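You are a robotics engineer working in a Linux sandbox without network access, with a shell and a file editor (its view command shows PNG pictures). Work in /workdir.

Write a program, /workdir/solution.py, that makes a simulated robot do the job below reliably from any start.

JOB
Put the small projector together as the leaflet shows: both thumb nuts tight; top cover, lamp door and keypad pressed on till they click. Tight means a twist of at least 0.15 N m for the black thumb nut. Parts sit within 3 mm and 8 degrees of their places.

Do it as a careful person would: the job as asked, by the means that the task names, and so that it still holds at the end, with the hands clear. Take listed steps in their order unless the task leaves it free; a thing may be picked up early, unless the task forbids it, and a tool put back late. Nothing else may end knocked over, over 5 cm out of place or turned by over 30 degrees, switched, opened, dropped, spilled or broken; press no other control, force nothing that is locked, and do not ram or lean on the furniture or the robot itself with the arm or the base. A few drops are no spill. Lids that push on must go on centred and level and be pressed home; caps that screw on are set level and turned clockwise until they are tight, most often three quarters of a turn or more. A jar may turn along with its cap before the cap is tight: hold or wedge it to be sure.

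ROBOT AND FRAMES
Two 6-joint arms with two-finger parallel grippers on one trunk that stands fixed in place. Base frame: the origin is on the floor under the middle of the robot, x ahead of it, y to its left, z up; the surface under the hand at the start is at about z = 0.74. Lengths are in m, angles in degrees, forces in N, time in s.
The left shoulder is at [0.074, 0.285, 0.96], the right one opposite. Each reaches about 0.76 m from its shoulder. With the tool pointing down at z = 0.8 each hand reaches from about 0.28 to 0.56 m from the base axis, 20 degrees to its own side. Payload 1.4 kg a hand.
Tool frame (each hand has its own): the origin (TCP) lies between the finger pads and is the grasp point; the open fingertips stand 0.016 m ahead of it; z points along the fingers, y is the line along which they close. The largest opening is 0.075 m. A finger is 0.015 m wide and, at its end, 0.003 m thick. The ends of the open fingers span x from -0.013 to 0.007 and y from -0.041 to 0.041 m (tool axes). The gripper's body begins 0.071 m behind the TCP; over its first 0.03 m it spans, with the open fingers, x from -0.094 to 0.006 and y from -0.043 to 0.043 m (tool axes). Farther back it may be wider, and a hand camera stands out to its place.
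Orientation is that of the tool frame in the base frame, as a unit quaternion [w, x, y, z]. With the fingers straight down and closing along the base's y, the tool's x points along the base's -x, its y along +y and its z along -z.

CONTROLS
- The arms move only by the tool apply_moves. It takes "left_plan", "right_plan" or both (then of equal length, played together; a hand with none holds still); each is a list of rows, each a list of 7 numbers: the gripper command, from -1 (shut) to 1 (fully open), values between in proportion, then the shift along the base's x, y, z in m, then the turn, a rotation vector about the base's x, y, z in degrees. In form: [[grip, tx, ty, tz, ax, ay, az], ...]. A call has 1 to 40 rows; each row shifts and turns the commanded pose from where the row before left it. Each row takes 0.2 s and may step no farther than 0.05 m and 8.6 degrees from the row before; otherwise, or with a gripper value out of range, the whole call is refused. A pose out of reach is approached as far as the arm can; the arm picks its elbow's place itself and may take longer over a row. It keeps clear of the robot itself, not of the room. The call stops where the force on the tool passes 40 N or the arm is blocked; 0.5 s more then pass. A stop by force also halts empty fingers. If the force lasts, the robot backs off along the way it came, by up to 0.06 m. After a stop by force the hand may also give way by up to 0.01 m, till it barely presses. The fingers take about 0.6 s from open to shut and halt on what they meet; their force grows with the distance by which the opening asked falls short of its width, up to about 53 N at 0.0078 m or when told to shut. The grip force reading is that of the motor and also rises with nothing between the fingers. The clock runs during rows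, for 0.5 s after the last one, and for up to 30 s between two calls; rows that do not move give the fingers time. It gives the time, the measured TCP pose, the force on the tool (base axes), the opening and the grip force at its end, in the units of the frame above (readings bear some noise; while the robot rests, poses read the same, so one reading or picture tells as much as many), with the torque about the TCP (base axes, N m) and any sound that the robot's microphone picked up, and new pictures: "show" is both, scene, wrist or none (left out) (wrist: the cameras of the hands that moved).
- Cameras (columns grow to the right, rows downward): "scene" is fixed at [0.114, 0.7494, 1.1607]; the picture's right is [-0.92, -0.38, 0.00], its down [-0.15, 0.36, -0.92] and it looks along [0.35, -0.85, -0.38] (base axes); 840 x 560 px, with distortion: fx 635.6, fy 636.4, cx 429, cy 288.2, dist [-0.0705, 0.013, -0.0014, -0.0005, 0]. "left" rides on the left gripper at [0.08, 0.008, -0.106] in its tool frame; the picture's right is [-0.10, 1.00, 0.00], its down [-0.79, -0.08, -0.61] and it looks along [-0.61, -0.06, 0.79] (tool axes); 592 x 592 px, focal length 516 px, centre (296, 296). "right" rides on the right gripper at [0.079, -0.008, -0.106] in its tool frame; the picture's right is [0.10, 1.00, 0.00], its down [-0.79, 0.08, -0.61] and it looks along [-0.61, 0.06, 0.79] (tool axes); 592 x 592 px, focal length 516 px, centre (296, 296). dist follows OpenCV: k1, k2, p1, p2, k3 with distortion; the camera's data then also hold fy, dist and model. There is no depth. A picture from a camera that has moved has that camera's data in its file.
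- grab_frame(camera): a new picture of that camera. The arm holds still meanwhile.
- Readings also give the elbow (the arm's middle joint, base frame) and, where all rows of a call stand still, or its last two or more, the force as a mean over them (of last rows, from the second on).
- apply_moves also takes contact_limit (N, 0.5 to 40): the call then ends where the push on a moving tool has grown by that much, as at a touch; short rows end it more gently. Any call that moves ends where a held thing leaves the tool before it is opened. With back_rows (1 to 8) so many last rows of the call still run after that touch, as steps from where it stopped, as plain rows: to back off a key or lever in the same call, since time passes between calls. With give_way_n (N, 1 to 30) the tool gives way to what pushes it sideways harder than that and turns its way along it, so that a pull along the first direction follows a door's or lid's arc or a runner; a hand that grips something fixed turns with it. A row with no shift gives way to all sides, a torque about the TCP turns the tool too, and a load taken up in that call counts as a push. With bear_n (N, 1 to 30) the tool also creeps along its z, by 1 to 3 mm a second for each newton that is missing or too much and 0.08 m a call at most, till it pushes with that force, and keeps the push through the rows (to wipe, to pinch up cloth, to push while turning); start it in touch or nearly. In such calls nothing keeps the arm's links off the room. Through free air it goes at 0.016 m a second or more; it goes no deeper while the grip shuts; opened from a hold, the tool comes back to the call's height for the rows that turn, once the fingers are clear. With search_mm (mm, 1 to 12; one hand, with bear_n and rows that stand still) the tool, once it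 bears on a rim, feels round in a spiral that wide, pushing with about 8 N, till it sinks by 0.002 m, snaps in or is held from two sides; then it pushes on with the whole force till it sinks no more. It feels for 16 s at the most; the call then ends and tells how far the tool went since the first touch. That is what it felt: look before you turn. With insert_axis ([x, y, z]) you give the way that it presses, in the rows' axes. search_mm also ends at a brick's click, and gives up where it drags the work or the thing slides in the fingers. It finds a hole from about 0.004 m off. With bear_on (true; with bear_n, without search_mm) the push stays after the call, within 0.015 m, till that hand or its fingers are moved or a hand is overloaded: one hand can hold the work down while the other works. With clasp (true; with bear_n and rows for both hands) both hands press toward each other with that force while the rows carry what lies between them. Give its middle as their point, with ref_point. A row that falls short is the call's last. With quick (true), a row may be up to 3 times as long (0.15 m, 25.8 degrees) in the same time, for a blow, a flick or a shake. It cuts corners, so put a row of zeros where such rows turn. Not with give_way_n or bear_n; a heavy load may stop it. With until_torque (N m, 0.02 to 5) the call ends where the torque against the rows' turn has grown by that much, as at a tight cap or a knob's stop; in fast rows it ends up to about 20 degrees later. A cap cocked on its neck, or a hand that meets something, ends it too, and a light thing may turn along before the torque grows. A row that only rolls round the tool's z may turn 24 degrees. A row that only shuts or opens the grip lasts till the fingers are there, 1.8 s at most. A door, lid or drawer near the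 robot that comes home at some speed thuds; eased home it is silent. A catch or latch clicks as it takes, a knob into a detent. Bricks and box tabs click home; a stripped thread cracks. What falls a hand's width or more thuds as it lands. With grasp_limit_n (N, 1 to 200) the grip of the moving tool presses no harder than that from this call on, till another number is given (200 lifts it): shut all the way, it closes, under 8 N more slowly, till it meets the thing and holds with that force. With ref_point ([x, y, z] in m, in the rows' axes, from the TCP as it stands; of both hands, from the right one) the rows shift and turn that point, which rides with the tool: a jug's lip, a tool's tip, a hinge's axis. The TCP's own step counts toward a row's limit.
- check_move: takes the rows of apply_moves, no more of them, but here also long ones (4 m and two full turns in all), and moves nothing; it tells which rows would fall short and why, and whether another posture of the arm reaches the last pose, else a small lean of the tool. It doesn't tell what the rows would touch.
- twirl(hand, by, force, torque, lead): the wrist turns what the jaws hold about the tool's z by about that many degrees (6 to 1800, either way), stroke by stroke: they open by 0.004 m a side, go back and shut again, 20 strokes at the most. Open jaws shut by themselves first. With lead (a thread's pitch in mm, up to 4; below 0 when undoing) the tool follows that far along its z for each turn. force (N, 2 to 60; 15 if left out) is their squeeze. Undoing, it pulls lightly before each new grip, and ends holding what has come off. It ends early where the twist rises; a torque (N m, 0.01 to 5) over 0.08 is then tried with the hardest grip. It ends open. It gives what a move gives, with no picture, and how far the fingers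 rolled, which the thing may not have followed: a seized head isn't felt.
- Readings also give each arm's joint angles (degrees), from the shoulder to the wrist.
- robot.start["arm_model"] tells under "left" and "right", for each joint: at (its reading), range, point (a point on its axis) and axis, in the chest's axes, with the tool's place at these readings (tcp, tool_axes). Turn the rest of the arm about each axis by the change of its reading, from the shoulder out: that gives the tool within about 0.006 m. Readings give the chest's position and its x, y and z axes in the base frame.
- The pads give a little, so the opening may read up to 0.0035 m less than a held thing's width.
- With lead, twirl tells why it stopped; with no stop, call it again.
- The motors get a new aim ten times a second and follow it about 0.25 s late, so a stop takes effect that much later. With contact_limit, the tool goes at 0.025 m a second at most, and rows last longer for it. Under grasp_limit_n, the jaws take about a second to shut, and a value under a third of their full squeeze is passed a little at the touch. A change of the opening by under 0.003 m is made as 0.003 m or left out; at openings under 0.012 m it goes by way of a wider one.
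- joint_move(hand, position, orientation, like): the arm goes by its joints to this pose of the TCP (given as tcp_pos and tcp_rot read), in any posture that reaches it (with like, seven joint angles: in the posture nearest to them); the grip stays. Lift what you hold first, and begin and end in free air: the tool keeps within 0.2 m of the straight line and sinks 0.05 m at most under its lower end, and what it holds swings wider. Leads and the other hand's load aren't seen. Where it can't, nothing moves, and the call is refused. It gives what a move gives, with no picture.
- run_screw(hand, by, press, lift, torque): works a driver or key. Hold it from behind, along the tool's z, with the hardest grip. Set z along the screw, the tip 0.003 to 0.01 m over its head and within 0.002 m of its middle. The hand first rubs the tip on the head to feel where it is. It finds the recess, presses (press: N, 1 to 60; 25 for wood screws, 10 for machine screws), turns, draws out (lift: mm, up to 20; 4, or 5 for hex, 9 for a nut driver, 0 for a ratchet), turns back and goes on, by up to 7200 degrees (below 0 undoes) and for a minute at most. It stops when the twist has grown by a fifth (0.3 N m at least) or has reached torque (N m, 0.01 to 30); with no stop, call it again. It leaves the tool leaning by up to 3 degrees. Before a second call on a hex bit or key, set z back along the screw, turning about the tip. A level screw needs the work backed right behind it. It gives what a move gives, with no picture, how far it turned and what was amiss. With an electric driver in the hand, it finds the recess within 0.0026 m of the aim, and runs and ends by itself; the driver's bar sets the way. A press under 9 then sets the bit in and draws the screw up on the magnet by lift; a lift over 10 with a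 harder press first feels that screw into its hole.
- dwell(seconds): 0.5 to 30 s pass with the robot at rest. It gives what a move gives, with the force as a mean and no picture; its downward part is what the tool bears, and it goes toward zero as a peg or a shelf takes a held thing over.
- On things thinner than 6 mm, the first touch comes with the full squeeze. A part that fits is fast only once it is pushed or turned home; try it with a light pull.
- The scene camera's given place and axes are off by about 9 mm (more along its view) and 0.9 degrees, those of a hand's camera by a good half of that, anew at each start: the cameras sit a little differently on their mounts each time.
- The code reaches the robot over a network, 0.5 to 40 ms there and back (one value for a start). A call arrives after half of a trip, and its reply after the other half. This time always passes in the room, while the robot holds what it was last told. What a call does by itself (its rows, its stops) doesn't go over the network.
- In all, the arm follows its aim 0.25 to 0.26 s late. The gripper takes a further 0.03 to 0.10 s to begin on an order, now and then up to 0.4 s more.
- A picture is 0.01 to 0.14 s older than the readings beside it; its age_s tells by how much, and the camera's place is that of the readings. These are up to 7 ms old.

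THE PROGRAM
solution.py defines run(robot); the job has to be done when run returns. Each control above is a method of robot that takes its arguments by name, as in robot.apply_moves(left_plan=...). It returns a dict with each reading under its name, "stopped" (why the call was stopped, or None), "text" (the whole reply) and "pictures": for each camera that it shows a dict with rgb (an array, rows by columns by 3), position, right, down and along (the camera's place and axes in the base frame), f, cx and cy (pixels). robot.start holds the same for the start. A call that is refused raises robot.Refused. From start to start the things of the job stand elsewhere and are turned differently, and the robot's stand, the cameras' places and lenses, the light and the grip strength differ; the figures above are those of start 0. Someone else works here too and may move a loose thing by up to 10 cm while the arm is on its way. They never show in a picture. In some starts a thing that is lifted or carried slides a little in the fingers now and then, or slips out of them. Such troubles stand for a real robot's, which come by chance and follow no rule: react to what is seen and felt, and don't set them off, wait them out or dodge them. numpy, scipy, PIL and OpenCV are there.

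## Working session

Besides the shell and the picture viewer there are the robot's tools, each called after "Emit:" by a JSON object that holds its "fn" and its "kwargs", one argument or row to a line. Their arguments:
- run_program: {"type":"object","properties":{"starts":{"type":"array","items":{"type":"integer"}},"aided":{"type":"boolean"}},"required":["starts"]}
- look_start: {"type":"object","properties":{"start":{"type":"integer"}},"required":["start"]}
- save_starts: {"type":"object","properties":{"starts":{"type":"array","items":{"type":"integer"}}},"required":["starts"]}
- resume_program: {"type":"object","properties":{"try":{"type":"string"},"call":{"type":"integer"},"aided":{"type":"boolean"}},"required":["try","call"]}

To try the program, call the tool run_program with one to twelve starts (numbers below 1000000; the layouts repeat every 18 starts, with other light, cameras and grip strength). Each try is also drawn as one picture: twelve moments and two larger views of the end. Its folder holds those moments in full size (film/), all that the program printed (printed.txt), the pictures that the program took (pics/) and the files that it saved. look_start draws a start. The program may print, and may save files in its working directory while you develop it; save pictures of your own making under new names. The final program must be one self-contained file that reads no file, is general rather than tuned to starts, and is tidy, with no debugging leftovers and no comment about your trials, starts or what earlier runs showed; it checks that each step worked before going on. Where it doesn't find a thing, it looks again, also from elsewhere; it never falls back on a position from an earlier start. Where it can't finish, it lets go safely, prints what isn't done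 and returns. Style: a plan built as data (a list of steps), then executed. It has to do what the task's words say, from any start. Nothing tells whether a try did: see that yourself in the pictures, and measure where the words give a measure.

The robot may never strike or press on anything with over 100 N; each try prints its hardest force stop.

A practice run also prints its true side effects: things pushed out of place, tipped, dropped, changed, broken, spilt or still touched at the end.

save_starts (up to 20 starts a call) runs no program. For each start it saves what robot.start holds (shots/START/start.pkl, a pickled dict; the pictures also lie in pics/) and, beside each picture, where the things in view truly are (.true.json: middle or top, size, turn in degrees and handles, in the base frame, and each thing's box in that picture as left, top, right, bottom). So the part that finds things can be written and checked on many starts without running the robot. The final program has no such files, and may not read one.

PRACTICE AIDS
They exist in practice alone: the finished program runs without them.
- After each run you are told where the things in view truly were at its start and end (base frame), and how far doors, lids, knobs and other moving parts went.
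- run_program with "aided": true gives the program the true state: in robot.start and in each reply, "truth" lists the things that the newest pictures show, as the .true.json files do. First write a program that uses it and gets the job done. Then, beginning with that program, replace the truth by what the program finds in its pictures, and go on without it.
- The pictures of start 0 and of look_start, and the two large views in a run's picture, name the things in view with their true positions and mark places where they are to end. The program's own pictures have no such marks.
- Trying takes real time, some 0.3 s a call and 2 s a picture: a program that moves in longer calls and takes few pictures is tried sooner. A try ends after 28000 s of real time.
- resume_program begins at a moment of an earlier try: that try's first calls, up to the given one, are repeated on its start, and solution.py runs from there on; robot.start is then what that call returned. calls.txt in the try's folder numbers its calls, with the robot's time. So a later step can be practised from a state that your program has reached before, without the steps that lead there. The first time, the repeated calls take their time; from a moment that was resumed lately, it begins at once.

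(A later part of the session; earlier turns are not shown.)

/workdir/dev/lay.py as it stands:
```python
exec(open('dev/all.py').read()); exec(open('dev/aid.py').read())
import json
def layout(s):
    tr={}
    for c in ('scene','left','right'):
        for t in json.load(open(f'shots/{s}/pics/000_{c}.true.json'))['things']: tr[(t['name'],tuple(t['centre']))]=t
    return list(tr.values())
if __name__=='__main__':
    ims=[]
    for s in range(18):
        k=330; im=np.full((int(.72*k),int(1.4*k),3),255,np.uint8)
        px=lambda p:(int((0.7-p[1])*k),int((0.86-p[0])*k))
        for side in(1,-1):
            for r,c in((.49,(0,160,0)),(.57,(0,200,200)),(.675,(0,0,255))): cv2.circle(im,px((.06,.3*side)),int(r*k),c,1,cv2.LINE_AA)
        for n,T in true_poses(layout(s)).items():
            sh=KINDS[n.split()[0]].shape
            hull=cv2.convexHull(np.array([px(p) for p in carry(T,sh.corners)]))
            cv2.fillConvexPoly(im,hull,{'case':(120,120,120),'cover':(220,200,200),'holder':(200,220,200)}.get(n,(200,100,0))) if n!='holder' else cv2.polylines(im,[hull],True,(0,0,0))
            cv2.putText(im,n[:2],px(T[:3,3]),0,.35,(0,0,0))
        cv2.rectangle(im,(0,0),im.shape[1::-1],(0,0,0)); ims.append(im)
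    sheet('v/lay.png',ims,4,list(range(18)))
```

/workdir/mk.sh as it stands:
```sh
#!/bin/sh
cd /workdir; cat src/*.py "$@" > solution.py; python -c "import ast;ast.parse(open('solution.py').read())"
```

```bash
cd /workdir && ls && wc -l src/*.py && ./mk.sh && python -c "import solution; print('ok')" && cat dev/dry.py
```

```text
case_fit.pkl
case_fit2.pkl
crop.py
d0
d1
dev
err.pkl
kin0.py
layouts.txt
mk.sh
mkr.sh
mont.py
pics
runs
shots
shots0.pkl
shots1.pkl
shots6.pkl
shots8.pkl
solution.py
src
src_023
src_028
start0
t.py
v
   148 src/a_geom.py
   105 src/b_solids.py
   186 src/c_parts.py
   256 src/d_fit.py
   190 src/e_find.py
   311 src/e_map.py
   161 src/f_room.py
   263 src/g_arm.py
   447 src/h_plan.py
   250 src/i_scout.py
   408 src/j_job.py
    65 src/k_run.py
  2790 total
ok
# planner only: all layouts, perfect execution
exec(open('dev/lay.py').read().split("if __name__")[0])
import pickle,time,sys
class FA:
    def __init__(s,h,w): s.hand=h; s.side=SIDES[h]; s.eye=w.eyes[h]
class FJ: pass
def make(s):
    j=FJ(); m=pose([.08,0,-.106],np.array([[0,1,0],[-.79,0,-.61],[-.61,0,.79]]).T); m=pose(m[:3,3],turn(turn_of(m)))
    j.world=w=Map({h:m for h in SIDES}); j.arms={h:FA(h,w) for h in SIDES}; j.bench=Bench(scene_view(pickle.load(open(f'shots/{s}/start.pkl','rb'))['pictures']['scene']))
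    tr=layout(s); P=true_poses(tr)
    for t in tr:
        if t['name']=='exhaust fan' and t['tilt']>45: P['fan']=flat(*t['centre'],t['yaw'])@pose((0,0,0),rx(90))@flat(0,0,-.025)
    for n,T in P.items(): w.put(w[n],T,np.ones(6))
    near=min(P['holder'][0,3]-.075,min(carry(T,w[n].shape.corners)[:,0].min() for n,T in P.items())-.01); g=j.bench.points
    j.bench.votes[0]=1; j.bench.votes[1][(g[...,0]>near)&(g[...,0]<near+.42)&(np.abs(g[...,1])<.7)]=1
    for n,y in(('keypad',0.1),('door',0.35)):
        room=j.bench.room([(t.shape,t.T) for t in w.known()]); d=np.hypot(g[...,0]-near-.05,g[...,1]-y)+9*(room<.05); p=g[np.unravel_index(d.argmin(),d.shape)]
        w.put(w[n],flat(*p,BENCH,37*s),np.ones(6))
    return j
def move(j,t,goals,final,reserved=()):
    out=''
    for hop in range(5):
        r=Route(j,t,goals,final,reserved); arm,g,start,c=r.first_grip()
        if arm is None: return out+' FAIL'
        T,isgoal,c2=r.destination(arm,g); out+=f' {arm.hand[0]}{tilt_of(start@g.approach.G):.0f}'+'k'*(g.approach is not g)+'L'*int(lean_of(T)>45) + (f'({c:.1f})' if hop==0 else '')
        j.world.put(t,T,np.ones(6))
        t.hops+=1
        if isgoal or reserved: return out
    return out+' LOOP'
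for s in map(int,sys.argv[1:]):
    t0=time.time(); j=make(s); w=j.world; case=w['case']; T=best_case_place(j)
    print('==',s,'case',case.T[:2,3],round(yaw_of(case.T)),'->',T[:2,3],round(yaw_of(T)),'%.1fs'%(time.time()-t0)); out=[]
    if gap_between(T,case.T)[0]>1e-6:
        for t in w.known(case):
            if t.name in SEATS and t.sort!='cover' and in_the_way(t,T,.015): out.append('*'+t.name+move(j,t,copies(t.sort,T@SEATS[t.name].in_case),lambda a,P:seat_cost(a,t.sort,P),seated_scene(T,t.name)))
        out.append('case'+move(j,case,T[None],bench_cost))
    for n,seat in SEATS.items():
        t=w[n]; out.append(n+move(j,t,copies(t.sort,case.T@seat.in_case),lambda a,P:seat_cost(a,t.sort,P))); w.put(t,case.T@seat.in_case,np.ones(6),case); t.fitted=True
    print('  ',' | '.join(o for o in out if 'FAIL' in o or len(o.split())>2+(o[:3] in('nut','spa')) or float(o.split('(')[1].split(')')[0])>5),'%.1fs'%(time.time()-t0),flush=True)
```

```bash
cd /workdir && cat src/h_plan.py
```

```text
# ------------------------------------------------- choosing grips and routes

# x, y and the height of the fingertips on the part, direction of closing, width (mm), and a cost
GRIPS = {
    "wheel": [(0, 0, 30, 0, 44, 0), (0, 0, 30, 90, 8, 0.8)],
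    "optics": [(0, y, 20, 0, 56, cost) for y, cost in ((-6, 0), (4, 0.5), (15, 2), (-16, 1))] + [(0, 9.3, 35.5, 90, 24, 1.5)],
    "fan": [(0, 0, 34, 0, 50, 0), (0, 0, 34, 90, 15, 0.8), (-17, 0, 34, 90, 15, 2)],
    "lamp": [(0, 0, 36.5, 0, 8, 0.2), (0, 0, 21, 90, 46, 0), (0, 0, 21, 0, 46, 0.3),
             (0, -16, 24, 0, 46, 2), (16, 0, 24, 90, 46, 2)],
    "ballast": [(0, 0, 22, 0, 56, 0), (0, 0, 20, 90, 12, 0.5)],
    "blower": [(x, 0, 6.5, 90, 46, (x / 12) ** 2) for x in (-9, 0, 9, 16)],
    "mains": [(0, 0, 9, 90, 26, 0), (0, 0, 12, 0, 27.4, 1), (0, 0, 16.5, 0, 27.4, 2.5), (0, -9, 14, 0, 21.6, 3)],
    "filter": [(0, 0, 27, 0, 50, 0), (0, 0, 28, 90, 10, 0.8)],
    "speaker": [(0, 0, 17, 0, 36, 0), (0, 0, 17, 90, 12, 0.8)],
    "spacer": [(0, 0, 14, 0, 12, 0)],
    "video": [(0, 0, 6, 90, 23.4, 0), (0, 0, 6, 0, 24, 0.5)],
    "nut": [(0, 0, 10, 0, 22.4, 0)],
    "keypad": [(0, 0, 6.8, 90, 31, 0), (0, 0, 6.8, 0, 49, 0.3)],
    "door": [(0, 0, 10.2, 90, 6.8, 0), (0, 0, 10.2, 0, 30.4, 0.5)],
    "cover": [(30, 61.5, 33, 90, 27, 0), (-46, -66.5, 33, 90, 17, 0.5), (-88.5, -34, 33, 0, 33, 1), (78.5, 35, 33, 0, 53, 1)],
    "case": [(x, s * 73.5, 13, 90, 3, abs(x) / 80) for x in (-75, -40, -10, 20, 75) for s in BOTH if (x, s) != (20, -1)]
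            + [(s * 103.5, y, 13, 0, 3, 1) for y in (-50, 6) for s in BOTH],
}
PEGS = {"mains": [(27, 11, 11, angle, 13.4, 3) for angle in range(30, 200, 15)]}
TILTS = (-20, -10, 0, 10, 18, 25, 32, 38, 44, 50, 56, 62)
FINGERTIP = np.array([0.0, 0.0, 0.016])
FINGER_END = np.mgrid[-5:8:2, 0:1, 2:17:2].reshape(3, -1).T / 1000
TIGHT_ROOM = 0.0025
HOP = 3.0
YAWS = np.arange(0, 360, 15)


class Grip:
    """The tool's pose in a part's frame, the width between the fingers, a cost, and how the hand stands before it shuts."""

    def __init__(self, G, width, cost=0.0, approach=None):
        self.G, self.width, self.cost, self.approach = G, width, cost, approach or self

    def opening(self, room):
        return float(np.clip(self.width + 2 * room, 0.0125, FULL_OPENING))

    def clearance(self, relief, T):
        return relief.clearance(carry(T @ self.G, gripper_points(self.opening(TIGHT_ROOM))))

    def bite(self, relief, opening):
        """The share of a finger's end that would be inside the part if the fingers were only so far apart."""
        pads = [carry(self.G, FINGER_END + (0, side * opening / 2, 0)) for side in BOTH]
        return min(np.mean(pad[:, 2] < relief.layers[0][relief.cells(pad)]) for pad in pads)


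def upright_grip(spot, yaw, tilt, width, cost):
    R = tool_turn(yaw, tilt)
    tip = np.asarray(spot, float) + (0, 0, 6 * abs(np.sin(np.radians(tilt))))
    tip[:2] += rz(yaw)[:2, 0] * 5 * np.sin(np.radians(tilt))
    return Grip(pose(tip / 1000 - R @ FINGERTIP, R), width / 1000, cost)


def grip_ways(kind, table=GRIPS):
    """Spot, yaw, width and cost of the grips on an upright part, but for those that its symmetry repeats."""
    ways = (90, -90) if KINDS[kind].symmetry == 1 else (90,)
    return [(np.array([x, y, z], float), angle + way, width, cost) for x, y, z, angle, width, cost in table.get(kind, ()) for way in ways]


@functools.cache
def own_relief(kind):
    return Relief([(KINDS[kind].shape, np.eye(4))], ground=0.0)


@functools.cache
def grips_of(kind):
    grips = [upright_grip(spot, yaw, tilt, width, cost) for spot, yaw, width, cost in grip_ways(kind) for tilt in TILTS]
    return [grip for grip in grips if grip.clearance(own_relief(kind), np.eye(4))]


def askew(kind, grip, angle):
    """The grip with a hand that comes at the part from an angle; None if that would not take hold."""
    own, pivot = own_relief(kind), flat(*carry(grip.G, FINGERTIP * 0.6))
    G = pivot @ flat(0, 0, 0, angle) @ inv(pivot) @ grip.G
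    wider = (Grip(G, width) for width in np.arange(grip.width, 0.069, 0.002))
    approach = next((way for way in wider if way.clearance(own, np.eye(4)) > 1), grip)
    if approach.width > grip.width + 0.001 and approach.bite(own, grip.width * 0.8) > 0.2:
        return Grip(grip.G, grip.width, grip.cost + 1 + abs(angle) / 10, approach)


@functools.cache
def far_grips(kind):
    """Grips for a long reach or a tight spot: high on the part and, where it has flat sides, short and askew."""
    own, grips, flat_sides = own_relief(kind), [], KINDS[kind].symmetry != ROUND and kind not in LARGE
    ways = [(*way, flat_sides) for way in grip_ways(kind)] + [(*way, False) for way in grip_ways(kind, PEGS)]
    for (spot, yaw, width, cost, sided), tilt in itertools.product(ways, (0, 15, 28, 37, *range(44, 69, 2))):
        for short in range(0, 1 + 15 * sided, 5):
            higher = (upright_grip(spot - rz(yaw)[:, 0] * short + (0, 0, lift), yaw, tilt, width, cost + 0.5 + short / 7 + lift / 4)
                      for lift in range(13))
            grip = next((grip for grip in higher if grip.clearance(own, np.eye(4)) > 1), None)
            if grip and grip.bite(own, grip.width - 0.003) > 0.28:
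                grips += [grip] + [askew(kind, grip, angle) for angle in (-27, -20, -10, 10, 20, 27) if sided]
    return [grip for grip in grips if grip]


def lying_grips(kind, rest):
    """Grips on a part that lies on its side; with those that come steeply from its top it can be stood up."""
    up, top, corners, grips = rest[2, :3], np.array([0.0, 0, 1]), KINDS[kind].shape.solids[0].corners, []
    across, middle = np.cross(up, top) / length(up[:2]), corners.mean(0)
    top = np.cross(across, up)
    ways = [(across, top, tilt) for tilt in (-40, -20, 0, 20, 34, 40, 45, 50, 56)] + [(top, across, tilt) for tilt in (-40, -20, 0, 20, 40)]
    for closing, behind, tilt in ways:
        z = -np.cos(np.radians(tilt)) * up - np.sin(np.radians(tilt)) * behind
        tip = middle + (0, 0, 0.2 * np.ptp(corners[:, 2]) * (behind is top and tilt > 30))
        height = max(carry(rest, middle)[2] - 0.005, 0.0017) + 0.007 * abs(z @ behind)
        tip += up * (height - carry(rest, tip)[2])
        for way in BOTH:
            R = np.c_[np.cross(way * closing, z), way * closing, z]
            grips.append(Grip(pose(tip - R @ FINGERTIP, R), float(np.ptp(corners @ closing))))
    return grips


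def copies(kind, T):
    """The poses in which a part looks as it does at T."""
    count = KINDS[kind].symmetry
    return np.array([T @ flat(0, 0, 0, 360 * k / count) for k in range(count)])


def strain(arm, T):
    """Costs for how awkward true tool poses are for the arm; infinite where they are out of reach."""
    x = arm.eye.numbers
    read = T @ inv(arm.eye.mount @ twisted(np.eye(4), x[12:18]) @ arm.eye.fingers)
    read[..., :3, 3] -= x[7:10] / 1000
    posture = posture_of(arm.side, read)
    spare = LONGEST - np.hypot(posture[1], np.maximum(-posture[2], posture[2] + 0.05))
    q = np.moveaxis(joints_at(arm.side, posture), 0, -1) - x[:6]
    room = np.minimum(q - JOINT_LOW, JOINT_HIGH - q).min(-1)
    camera = T[..., 0, :3] @ CAMERA_SPOT + T[..., 0, 3]
    cost = (2 * np.maximum(0, 1 - spare / 0.04) ** 2 + np.maximum(0, 4 - spare / 0.0027) + np.maximum(0, 1 - room / 15)
            + np.maximum(0, 0.26 - posture[1]) / 0.05 + (np.maximum(0, np.abs(posture[4]) - 20) / 25) ** 2)
    return np.where((spare > 0) & (room > 3) & (camera > 0.228) & (posture[1] > 0.16), cost, np.inf)


def tilt_of(T):
    """How far tool poses are tilted toward their camera's side."""
    return -np.degrees(np.arcsin(np.clip(T[..., 2, 0], -1, 1)))


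def bench_cost(arm, T):
    return strain(arm, T) + (tilt_of(T) / 55) ** 2


def seat_cost(arm, kind, T):
    """Costs for tool poses that put a part into its place; a nut needs an upright hand that can turn."""
    cost = strain(arm, T) + ((tilt_of(T) + 3) / 17) ** 2
    if kind != "nut":
        return cost
    stroke = np.max([strain(arm, T @ flat(0, 0, 0, angle)) for angle in (-50, 50)], 0)
    return np.where(np.abs(tilt_of(T)) < 2.5, cost + stroke, np.inf)


def swing_of(arm, T):
    """The angles between which the hand can roll about its own axis from a pose."""
    angles = np.arange(-240, 241, 5)
    blocked = strain(arm, T @ np.array([flat(0, 0, 0, angle) for angle in angles])) > 3.5
    return angles[blocked & (angles <= 0)].max(initial=-240) + 15, angles[blocked & (angles >= 0)].min(initial=240) - 15


def cheapest(bounds, extra, most=400):
    """The index at which bounds plus a costly extra is least, and that sum."""
    best, least = None, np.inf
    order = np.argsort(bounds, axis=None)[:most]
    for index in zip(*np.unravel_index(order, bounds.shape)):
        if bounds[index] >= least:
            break
        value = bounds[index] + extra(*index)
        if value < least:
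            best, least = index, value
    return best, least


def spots_for(kind, room, bench, rest=np.eye(4), step=0.024):
    """Poses on the bench in a stance, by places and yaws, and how far each keeps from what is in the way."""
    every = round(step / bench.CELL)
    places = bench.points[::every, ::every][room[::every, ::every] > 0.004]
    places = places[np.min([np.hypot(*(places - shoulder(side)[:2]).T) for side in SIDES.values()], 0) < 0.62]
    poses = np.array([[flat(0, 0, BENCH, yaw) for yaw in YAWS]] * len(places)).reshape(-1, len(YAWS), 4, 4)
    poses[..., :2, 3] = places[:, None]
    foot = np.unique(carry(rest, box_points(KINDS[kind].shape, 0.012))[:, :2].round(5), axis=0)
    turned = np.array([foot @ rz(yaw)[:2, :2].T for yaw in YAWS])
    return poses @ rest, np.array([room[bench.cells(turned + place)].min(1) for place in places]).reshape(-1, len(YAWS))


def grip_options(job, kind, T, relief, far=False, shunned=()):
    """The cost, the arm, the grip and the part's pose as that grip sees it, for each way to take a part at T."""
    lying, options = lean_of(T) > 45, []
    starts = T[None] if lying else copies(kind, T)
    grips = lying_grips(kind, stance_of(kind, T)) if lying else far_grips(kind) if far else grips_of(kind)
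    for arm, grip in itertools.product(job.arms.values(), grips):
        tools = starts @ grip.approach.G
        repeats = sum((np.abs(tools - tool).max((1, 2)) < 0.1) * 2.5 for tool in shunned)
        index, cost = cheapest(bench_cost(arm, tools) + grip.cost + repeats,
                               lambda k: SQUEEZE_COST[grip.approach.clearance(relief, starts[k])])
        if index:
            options.append((cost, arm, grip, starts[index]))
    return sorted(options, key=lambda option: option[0])


def grip_cost(job, kind, T, relief, far=False):
    return min((option[0] for option in grip_options(job, kind, T, relief, far)), default=np.inf)


class Route:
    """The ways of a thing to its goals: straight, or by way of free spots where it is gripped anew."""

    def __init__(self, job, thing, goals, final, reserved=()):
        """With reserved, a scene that is yet to come about, the thing is only to be moved out of its way."""
        self.job, self.thing, self.goals, self.final = job, thing, goals, final
        scene = scene_of(t for t in job.world.known(thing) if not t.rides_with(thing))
        self.scene, self.relief, self.spots_only = scene + list(reserved), Relief(scene), bool(reserved)
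        self.around_goal, self.later = (Relief(reserved), Relief(self.scene)) if reserved else (self.relief, self.relief)
        self.hands = [(arm, grip) for arm in job.arms.values() for grip in grips_of(thing.sort)]
        self.lying, self.rest = lean_of(thing.T) > 45, stance_of(thing.sort, thing.T)
        self.spots = self.beds = None

    def to_goal(self, arm, grip):
        """The best goal for a thing held so, and its cost."""
        index, cost = cheapest(self.final(arm, self.goals @ grip.G),
                               lambda k: SQUEEZE_COST[grip.clearance(self.around_goal, self.goals[k])], 40)
        return index and self.goals[index], cost

    def free_spots(self, rest):
        """Poses on the bench in a stance, and costs for how crowded they are."""
        poses, margins = spots_for(self.thing.sort, self.job.bench.room(self.scene), self.job.bench, rest)
        roomy = margins.max(1) > 0.016
        return poses[roomy], np.where(margins > 0.016, 1.5 * np.maximum(0, 1 - margins / 0.05) ** 2, np.inf)[roomy]

    def study_spots(self):
        """For each free spot, the cost of going on from there with each hand and grip."""
        self.spots, crowding = self.free_spots(np.eye(4))
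        count = self.thing.kind.symmetry
        costs = np.stack([bench_cost(arm, self.spots @ grip.G) for arm, grip in self.hands], -1)
        gripping = np.array([grip.cost for _, grip in self.hands])
        ahead = np.array([self.to_goal(*hand)[1] for hand in self.hands])
        for _ in range(2):
            self.onward = (costs + gripping + ahead).reshape(len(costs), count, len(YAWS) // count, len(self.hands))
            remaining = np.tile(self.onward.min((1, 3)), count) + crowding + HOP
            ahead = np.minimum(ahead, (costs + remaining[..., None]).min((0, 1), initial=np.inf))
        self.remaining = remaining + 1.5 * self.thing.hops

    def to_stand(self, arm, grip):
        """The best free spot on which to stand a thing held so, and the cost of the whole way from there."""
        if self.spots is None:
            self.study_spots()

        def squeezes(place, yaw):
            onward = self.onward[place, :, yaw % self.onward.shape[2]]
            turned = self.spots[place, yaw % self.onward.shape[2]::self.onward.shape[2]]
            cost = SQUEEZE_COST[grip.clearance(self.relief, self.spots[place, yaw])]
            if np.isfinite(cost):
                cost += cheapest(onward, lambda k, m: SQUEEZE_COST[self.hands[m][1].clearance(self.later, turned[k])], 12)[1]
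            return cost - onward.min()

        index, cost = cheapest(bench_cost(arm, self.spots @ grip.G) + self.remaining, squeezes, 80)
        return index and self.spots[index], cost

    def study_beds(self):
        """For each free spot, the cost of standing the thing up with each hand and grip after it has been laid there."""
        self.beds, crowding = self.free_spots(self.rest)
        hands = [(arm, grip, self.to_stand(arm, grip)[1]) for arm in self.job.arms.values()
                 for grip in lying_grips(self.thing.sort, self.rest) if grip.G[2, 2] < -0.5]
        self.risers = [grip for _, grip, _ in hands]
        self.rising = np.stack([bench_cost(arm, self.beds @ grip.G) + cost + crowding + HOP for arm, grip, cost in hands], -1)
        self.rising[..., [not grip.clearance(Relief([]), raised(self.rest, BENCH)) for grip in self.risers]] = np.inf

    def to_bed(self, arm, grip):
        """The best free spot on which to lay a lying thing held so, and the cost of the whole way from there."""
        if self.beds is None:
            self.study_beds()

        def squeezes(*index):
            again = cheapest(self.rising[index], lambda k: SQUEEZE_COST[self.risers[k].clearance(self.relief, self.beds[index])], 6)[1]
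            return SQUEEZE_COST[grip.clearance(self.relief, self.beds[index])] + again - self.rising[index].min()

        index, cost = cheapest(bench_cost(arm, self.beds @ grip.G) + self.rising.min(-1), squeezes, 100)
        return index and self.beds[index], cost

    def to_spot(self, arm, grip):
        spot, cost = self.to_stand(arm, grip)
        return self.to_bed(arm, grip) if spot is None and self.lying else (spot, cost)

    def destination(self, arm, grip):
        """Where a thing held so should go next, whether that is a goal, and the cost."""
        goal, straight = (None, np.inf) if self.spots_only else self.to_goal(arm, grip)
        spot, roundabout = (None, np.inf) if straight < HOP + 1 else self.to_spot(arm, grip)
        return (goal, True, straight) if straight <= roundabout else (spot, False, roundabout)

    def first_grip(self, shunned=()):
        """The arm and grip with which to take the thing, its pose as that grip sees it, and the cost."""
        best = None, None, None, np.inf
        for far in (False, True):
            options = grip_options(self.job, self.thing.sort, self.thing.T, self.relief, far, shunned)
            for spots, (cost, arm, grip, start) in itertools.product((True,) if self.spots_only else (False, True), options):
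                if cost + HOP * spots < best[3]:
                    total = cost + (self.to_spot if spots else self.to_goal)(arm, grip)[1]
                    best = (arm, grip, start, total) if total < best[3] else best
            if best[3] < 8 or self.lying:
                break
        return best


def hooks(job, thing, shift, relief):
    """Costs, arms and poses in a thing's frame with which the shut fingertips can draw it by a shift."""
    own, hand = Relief([(thing.shape, thing.T)], BENCH + 0.003), gripper_points(0.0)
    ahead, aside = -shift / length(shift), np.cross(shift, (0, 0, 1)) / length(shift)
    tips = [thing.middle + (ahead * a + aside * b) / 1000 for a in range(-9, 46, 3) for b in range(-15, 16, 5)]
    ways = ([(tilt, 0, yaw) for tilt in (0, 25) for yaw in (-60, -25, 0, 25, 60)]
            + [(tilt, roll, 0) for tilt in (40, 50, 56, 60, 63, 66) for roll in (-90, 0, 90)])

    def resting(T):
        ends = carry(T, hand[hand[:, 2] > -0.03])
        return raised(T, np.max(own.layers[0][own.cells(ends)] - ends[:, 2]))

    for arm, (tilt, roll, yaw) in itertools.product(job.arms.values(), ways):
        out = thing.middle - shoulder(arm.side)
        R = tool_turn(np.degrees(np.arctan2(out[1], out[0])) + yaw, tilt) @ rz(roll)
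        tools = np.array([resting(pose(tip - R @ FINGERTIP, R)) for tip in tips])
        drawn = flat(*shift) @ tools
        for T, end, tip, cost in zip(tools, drawn, tips, np.maximum(bench_cost(arm, tools), bench_cost(arm, drawn))):
            hook = (resting(shifted(T, -0.012 * ahead)) - T)[2, 3] if np.isfinite(cost) else 0
            if hook > 0.0008 and all(relief.clearance(carry(P, hand)) for P in (T, end)):
                yield cost + 0.02 / min(hook, 0.008) + 60 * length(tip - thing.middle), arm, inv(thing.T) @ T


def best_rake(job, thing):
    """The arm, its pose in a thing's frame, and the shift by which to draw the thing out of a crowd or into reach."""
    scene = scene_of(t for t in job.world.known(thing) if not t.rides_with(thing))
    relief, room, foot = Relief(scene), job.bench.room(scene), carry(thing.T, box_points(thing.shape, 0.012))

    def drawback(shift):
        margin = min(room[job.bench.cells(foot + shift * share)].min() for share in (0.5, 1))
        far = min(length((thing.middle + shift - shoulder(side))[:2]) for side in SIDES.values())
        return np.inf if margin < 0.004 else (0.02 / min(margin, 0.02) + max(0.0, far - 0.6) / 0.004
                                              + min(20, grip_cost(job, thing.sort, shifted(thing.T, shift), relief)))

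    shifts = [(drawback(shift), shift) for shift in (rz(angle)[:, 0] * far for angle in YAWS for far in (0.02, 0.035))]
    for cost, shift in sorted(shifts, key=lambda option: option[0])[:12]:
        best = min(hooks(job, thing, shift, relief), key=lambda option: option[0], default=None) if np.isfinite(cost) else None
        if best:
            return *best[1:], shift
    raise Trouble(f"no grip reaches the {thing.kind.title}")


def seated_scene(T, before):
    """The case at T with all that goes into it before the named part."""
    names = list(SEATS)[:list(SEATS).index(before)]
    return [(KINDS["case"].shape, T)] + [(KINDS[name.split()[0]].shape, T @ SEATS[name].in_case) for name in names]


def work_costs(job, places):
    """For poses of the case, the summed cost of fitting all parts that are still loose."""
    total = np.zeros(len(places))
    loose = [job.world[name] for name in SEATS if not job.world[name].fitted]
    for thing in sorted(loose, key=lambda thing: thing.sort != "nut"):
        relief, alive = Relief(seated_scene(np.eye(4), thing.name), ground=0.0), np.isfinite(total)
        seats = copies(thing.sort, SEATS[thing.name].in_case)[::3 if thing.kind.symmetry == ROUND else 1]
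        least = np.full(alive.sum(), np.inf)
        for grip in grips_of(thing.sort):
            if not -15 < tilt_of(grip.G) < (1 if thing.sort == "nut" else 35):
                continue
            at_hand = thing.known and lean_of(thing.T) < 45
            fetch = {arm: min(HOP + 1.5, bench_cost(arm, copies(thing.sort, thing.T) @ grip.G).min() if at_hand else np.inf)
                     for arm in job.arms.values()}
            for seat in seats:
                squeeze = SQUEEZE_COST[grip.clearance(relief, seat)] + grip.cost
                for arm in fetch if np.isfinite(squeeze) else ():
                    least = np.minimum(least, seat_cost(arm, thing.sort, places[alive] @ (seat @ grip.G)) + squeeze + fetch[arm])
        total[alive] += np.minimum(least, 25)
        total[total > total.min() + 60] = np.inf
    return total


def in_the_way(thing, places, margin=0.02):
    """Whether a thing stands where the case would at each of these poses."""
    rim = np.unique(box_points(thing.shape, 0.03)[:, :2], axis=0)
    rim = carry(thing.T, np.c_[rim, np.full(len(rim), thing.kind.middle[2])])
    local = (rim[:, :2] - places[..., None, :2, 3]) @ places[..., :2, :2]
    return np.any(np.all(np.abs(local) < KINDS["case"].size[:2] / 2 + margin, -1), -1)


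def hemmed_in(job, thing, T):
    """Whether the case at T, with all that goes into it first, would keep the hands from a part that they can take now."""
    if thing.hops > 1 or length(thing.middle - T[:3, 3]) > 0.3:
        return False
    others, gone = job.world.known(thing), ["case", *itertools.takewhile(lambda name: name != thing.name, SEATS)]
    scenes = seated_scene(T, thing.name) + scene_of(t for t in others if t.name not in gone), scene_of(others)
    costs = (min(grip_cost(job, thing.sort, thing.T, relief, far) for far in (False, True)) for relief in map(Relief, scenes))
    return grip_cost(job, thing.sort, thing.T, Relief(scenes[0])) > 6 and next(costs) > next(costs) + 4


def best_case_place(job):
    """Where the case should stand for the work: its present pose, if moving it is not worth the trouble."""
    world, case = job.world, job.world["case"]
    others = [t for t in world.known(case) if t.parent is not case]
    fixed = [t for t in others if t.sort in ("holder", "cover", "leaflet")]
    places, margins = spots_for("case", job.bench.room(scene_of(fixed)), job.bench, step=0.02)
    places, margins = places[margins > 0.018], margins[margins > 0.018]
    moving = np.min([bench_cost(arm, case.T @ grip.G) + bench_cost(arm, places @ grip.G) + grip.cost
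                     for arm in job.arms.values() for grip in grips_of("case")
                     if np.isfinite(strain(arm, case.T @ grip.G))] + [np.full(len(places), np.inf)], 0)
    moving += HOP * (1 + case.hops) + np.maximum(0, 1 - margins / 0.04) * 2
    moving += sum(in_the_way(thing, places) * (HOP + 1) for thing in others if thing not in fixed)
    places, moving = places[np.isfinite(moving)], moving[np.isfinite(moving)]
    if case.parent is None:
        places, moving = np.concatenate([case.T[None], places]), np.r_[0, moving]
    return places[np.argmin(moving + work_costs(job, places))]


class Lookouts:
    """Tool poses high over the bench, their costs, and how well each shows each place on the bench."""

    def __init__(self, arm, view, places):
        poses = np.array([pose((x, y, z), tool_turn(np.degrees(np.arctan2(y - 0.3 * arm.side, x - 0.06)) + by, tilt))
                          for x in np.arange(0.28, 0.64, 0.07) for y in np.arange(-0.15, 0.56, 0.07) * arm.side
                          for z in (0.92, 1.0) for by in range(-90, 91, 30) for tilt in (-20, -5, 10, 25)])
        costs = strain(arm, poses)
        self.poses, self.costs, self.places = poses[costs < 2.5], costs[costs < 2.5], places
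        self.view, self.to_camera = view.without_colours(), inv(arm.eye.fingers)
        self.blind = cv2.dilate(np.pad(view.hidden, 1, constant_values=1).astype(np.uint8), disc(30))[1:-1, 1:-1]
        self.shown = np.array([self.shown_from(T) for T in self.poses], np.float32)

    def shown_from(self, T):
        camera = T @ self.to_camera
        column, row = np.clip(self.view.pixels(carry(inv(camera), self.places)), 0, np.array(self.view.size) - 1).astype(int).T
        sight = self.places - camera[:3, 3]
        distance = np.linalg.norm(sight, axis=1)
        return ((1 - self.blind[row, column]) * np.clip((0.65 - distance) / 0.2, 0, 1)
                * np.clip((-sight[:, 2] / distance - 0.42) / 0.25, 0, 1))

    def best(self, T, interest, puzzling, costs):
        """The index of the lookout that shows the most for the way to it from T, and that gain.

        Puzzling things, of which it is not known which way they face, should be seen from that side."""
        gains = self.shown @ interest
        for thing in puzzling:
            sight = thing.middle - (self.poses @ self.to_camera)[:, :3, 3]
            side = np.abs(sight @ thing.T[:3, 1]) / np.linalg.norm(sight, axis=1)
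            gains += 40 * side ** 2 * self.shown[:, np.linalg.norm(self.places - thing.middle, axis=1).argmin()]
        way = np.linalg.norm(self.poses[:, :3, 3] - T[:3, 3], axis=1) + 0.2 * np.linalg.norm(self.poses[:, :3, 0] - T[:3, 0], axis=1)
        gains /= 1 + 0.1 * costs + 0.5 * way
        return gains.argmax(), gains.max()
```

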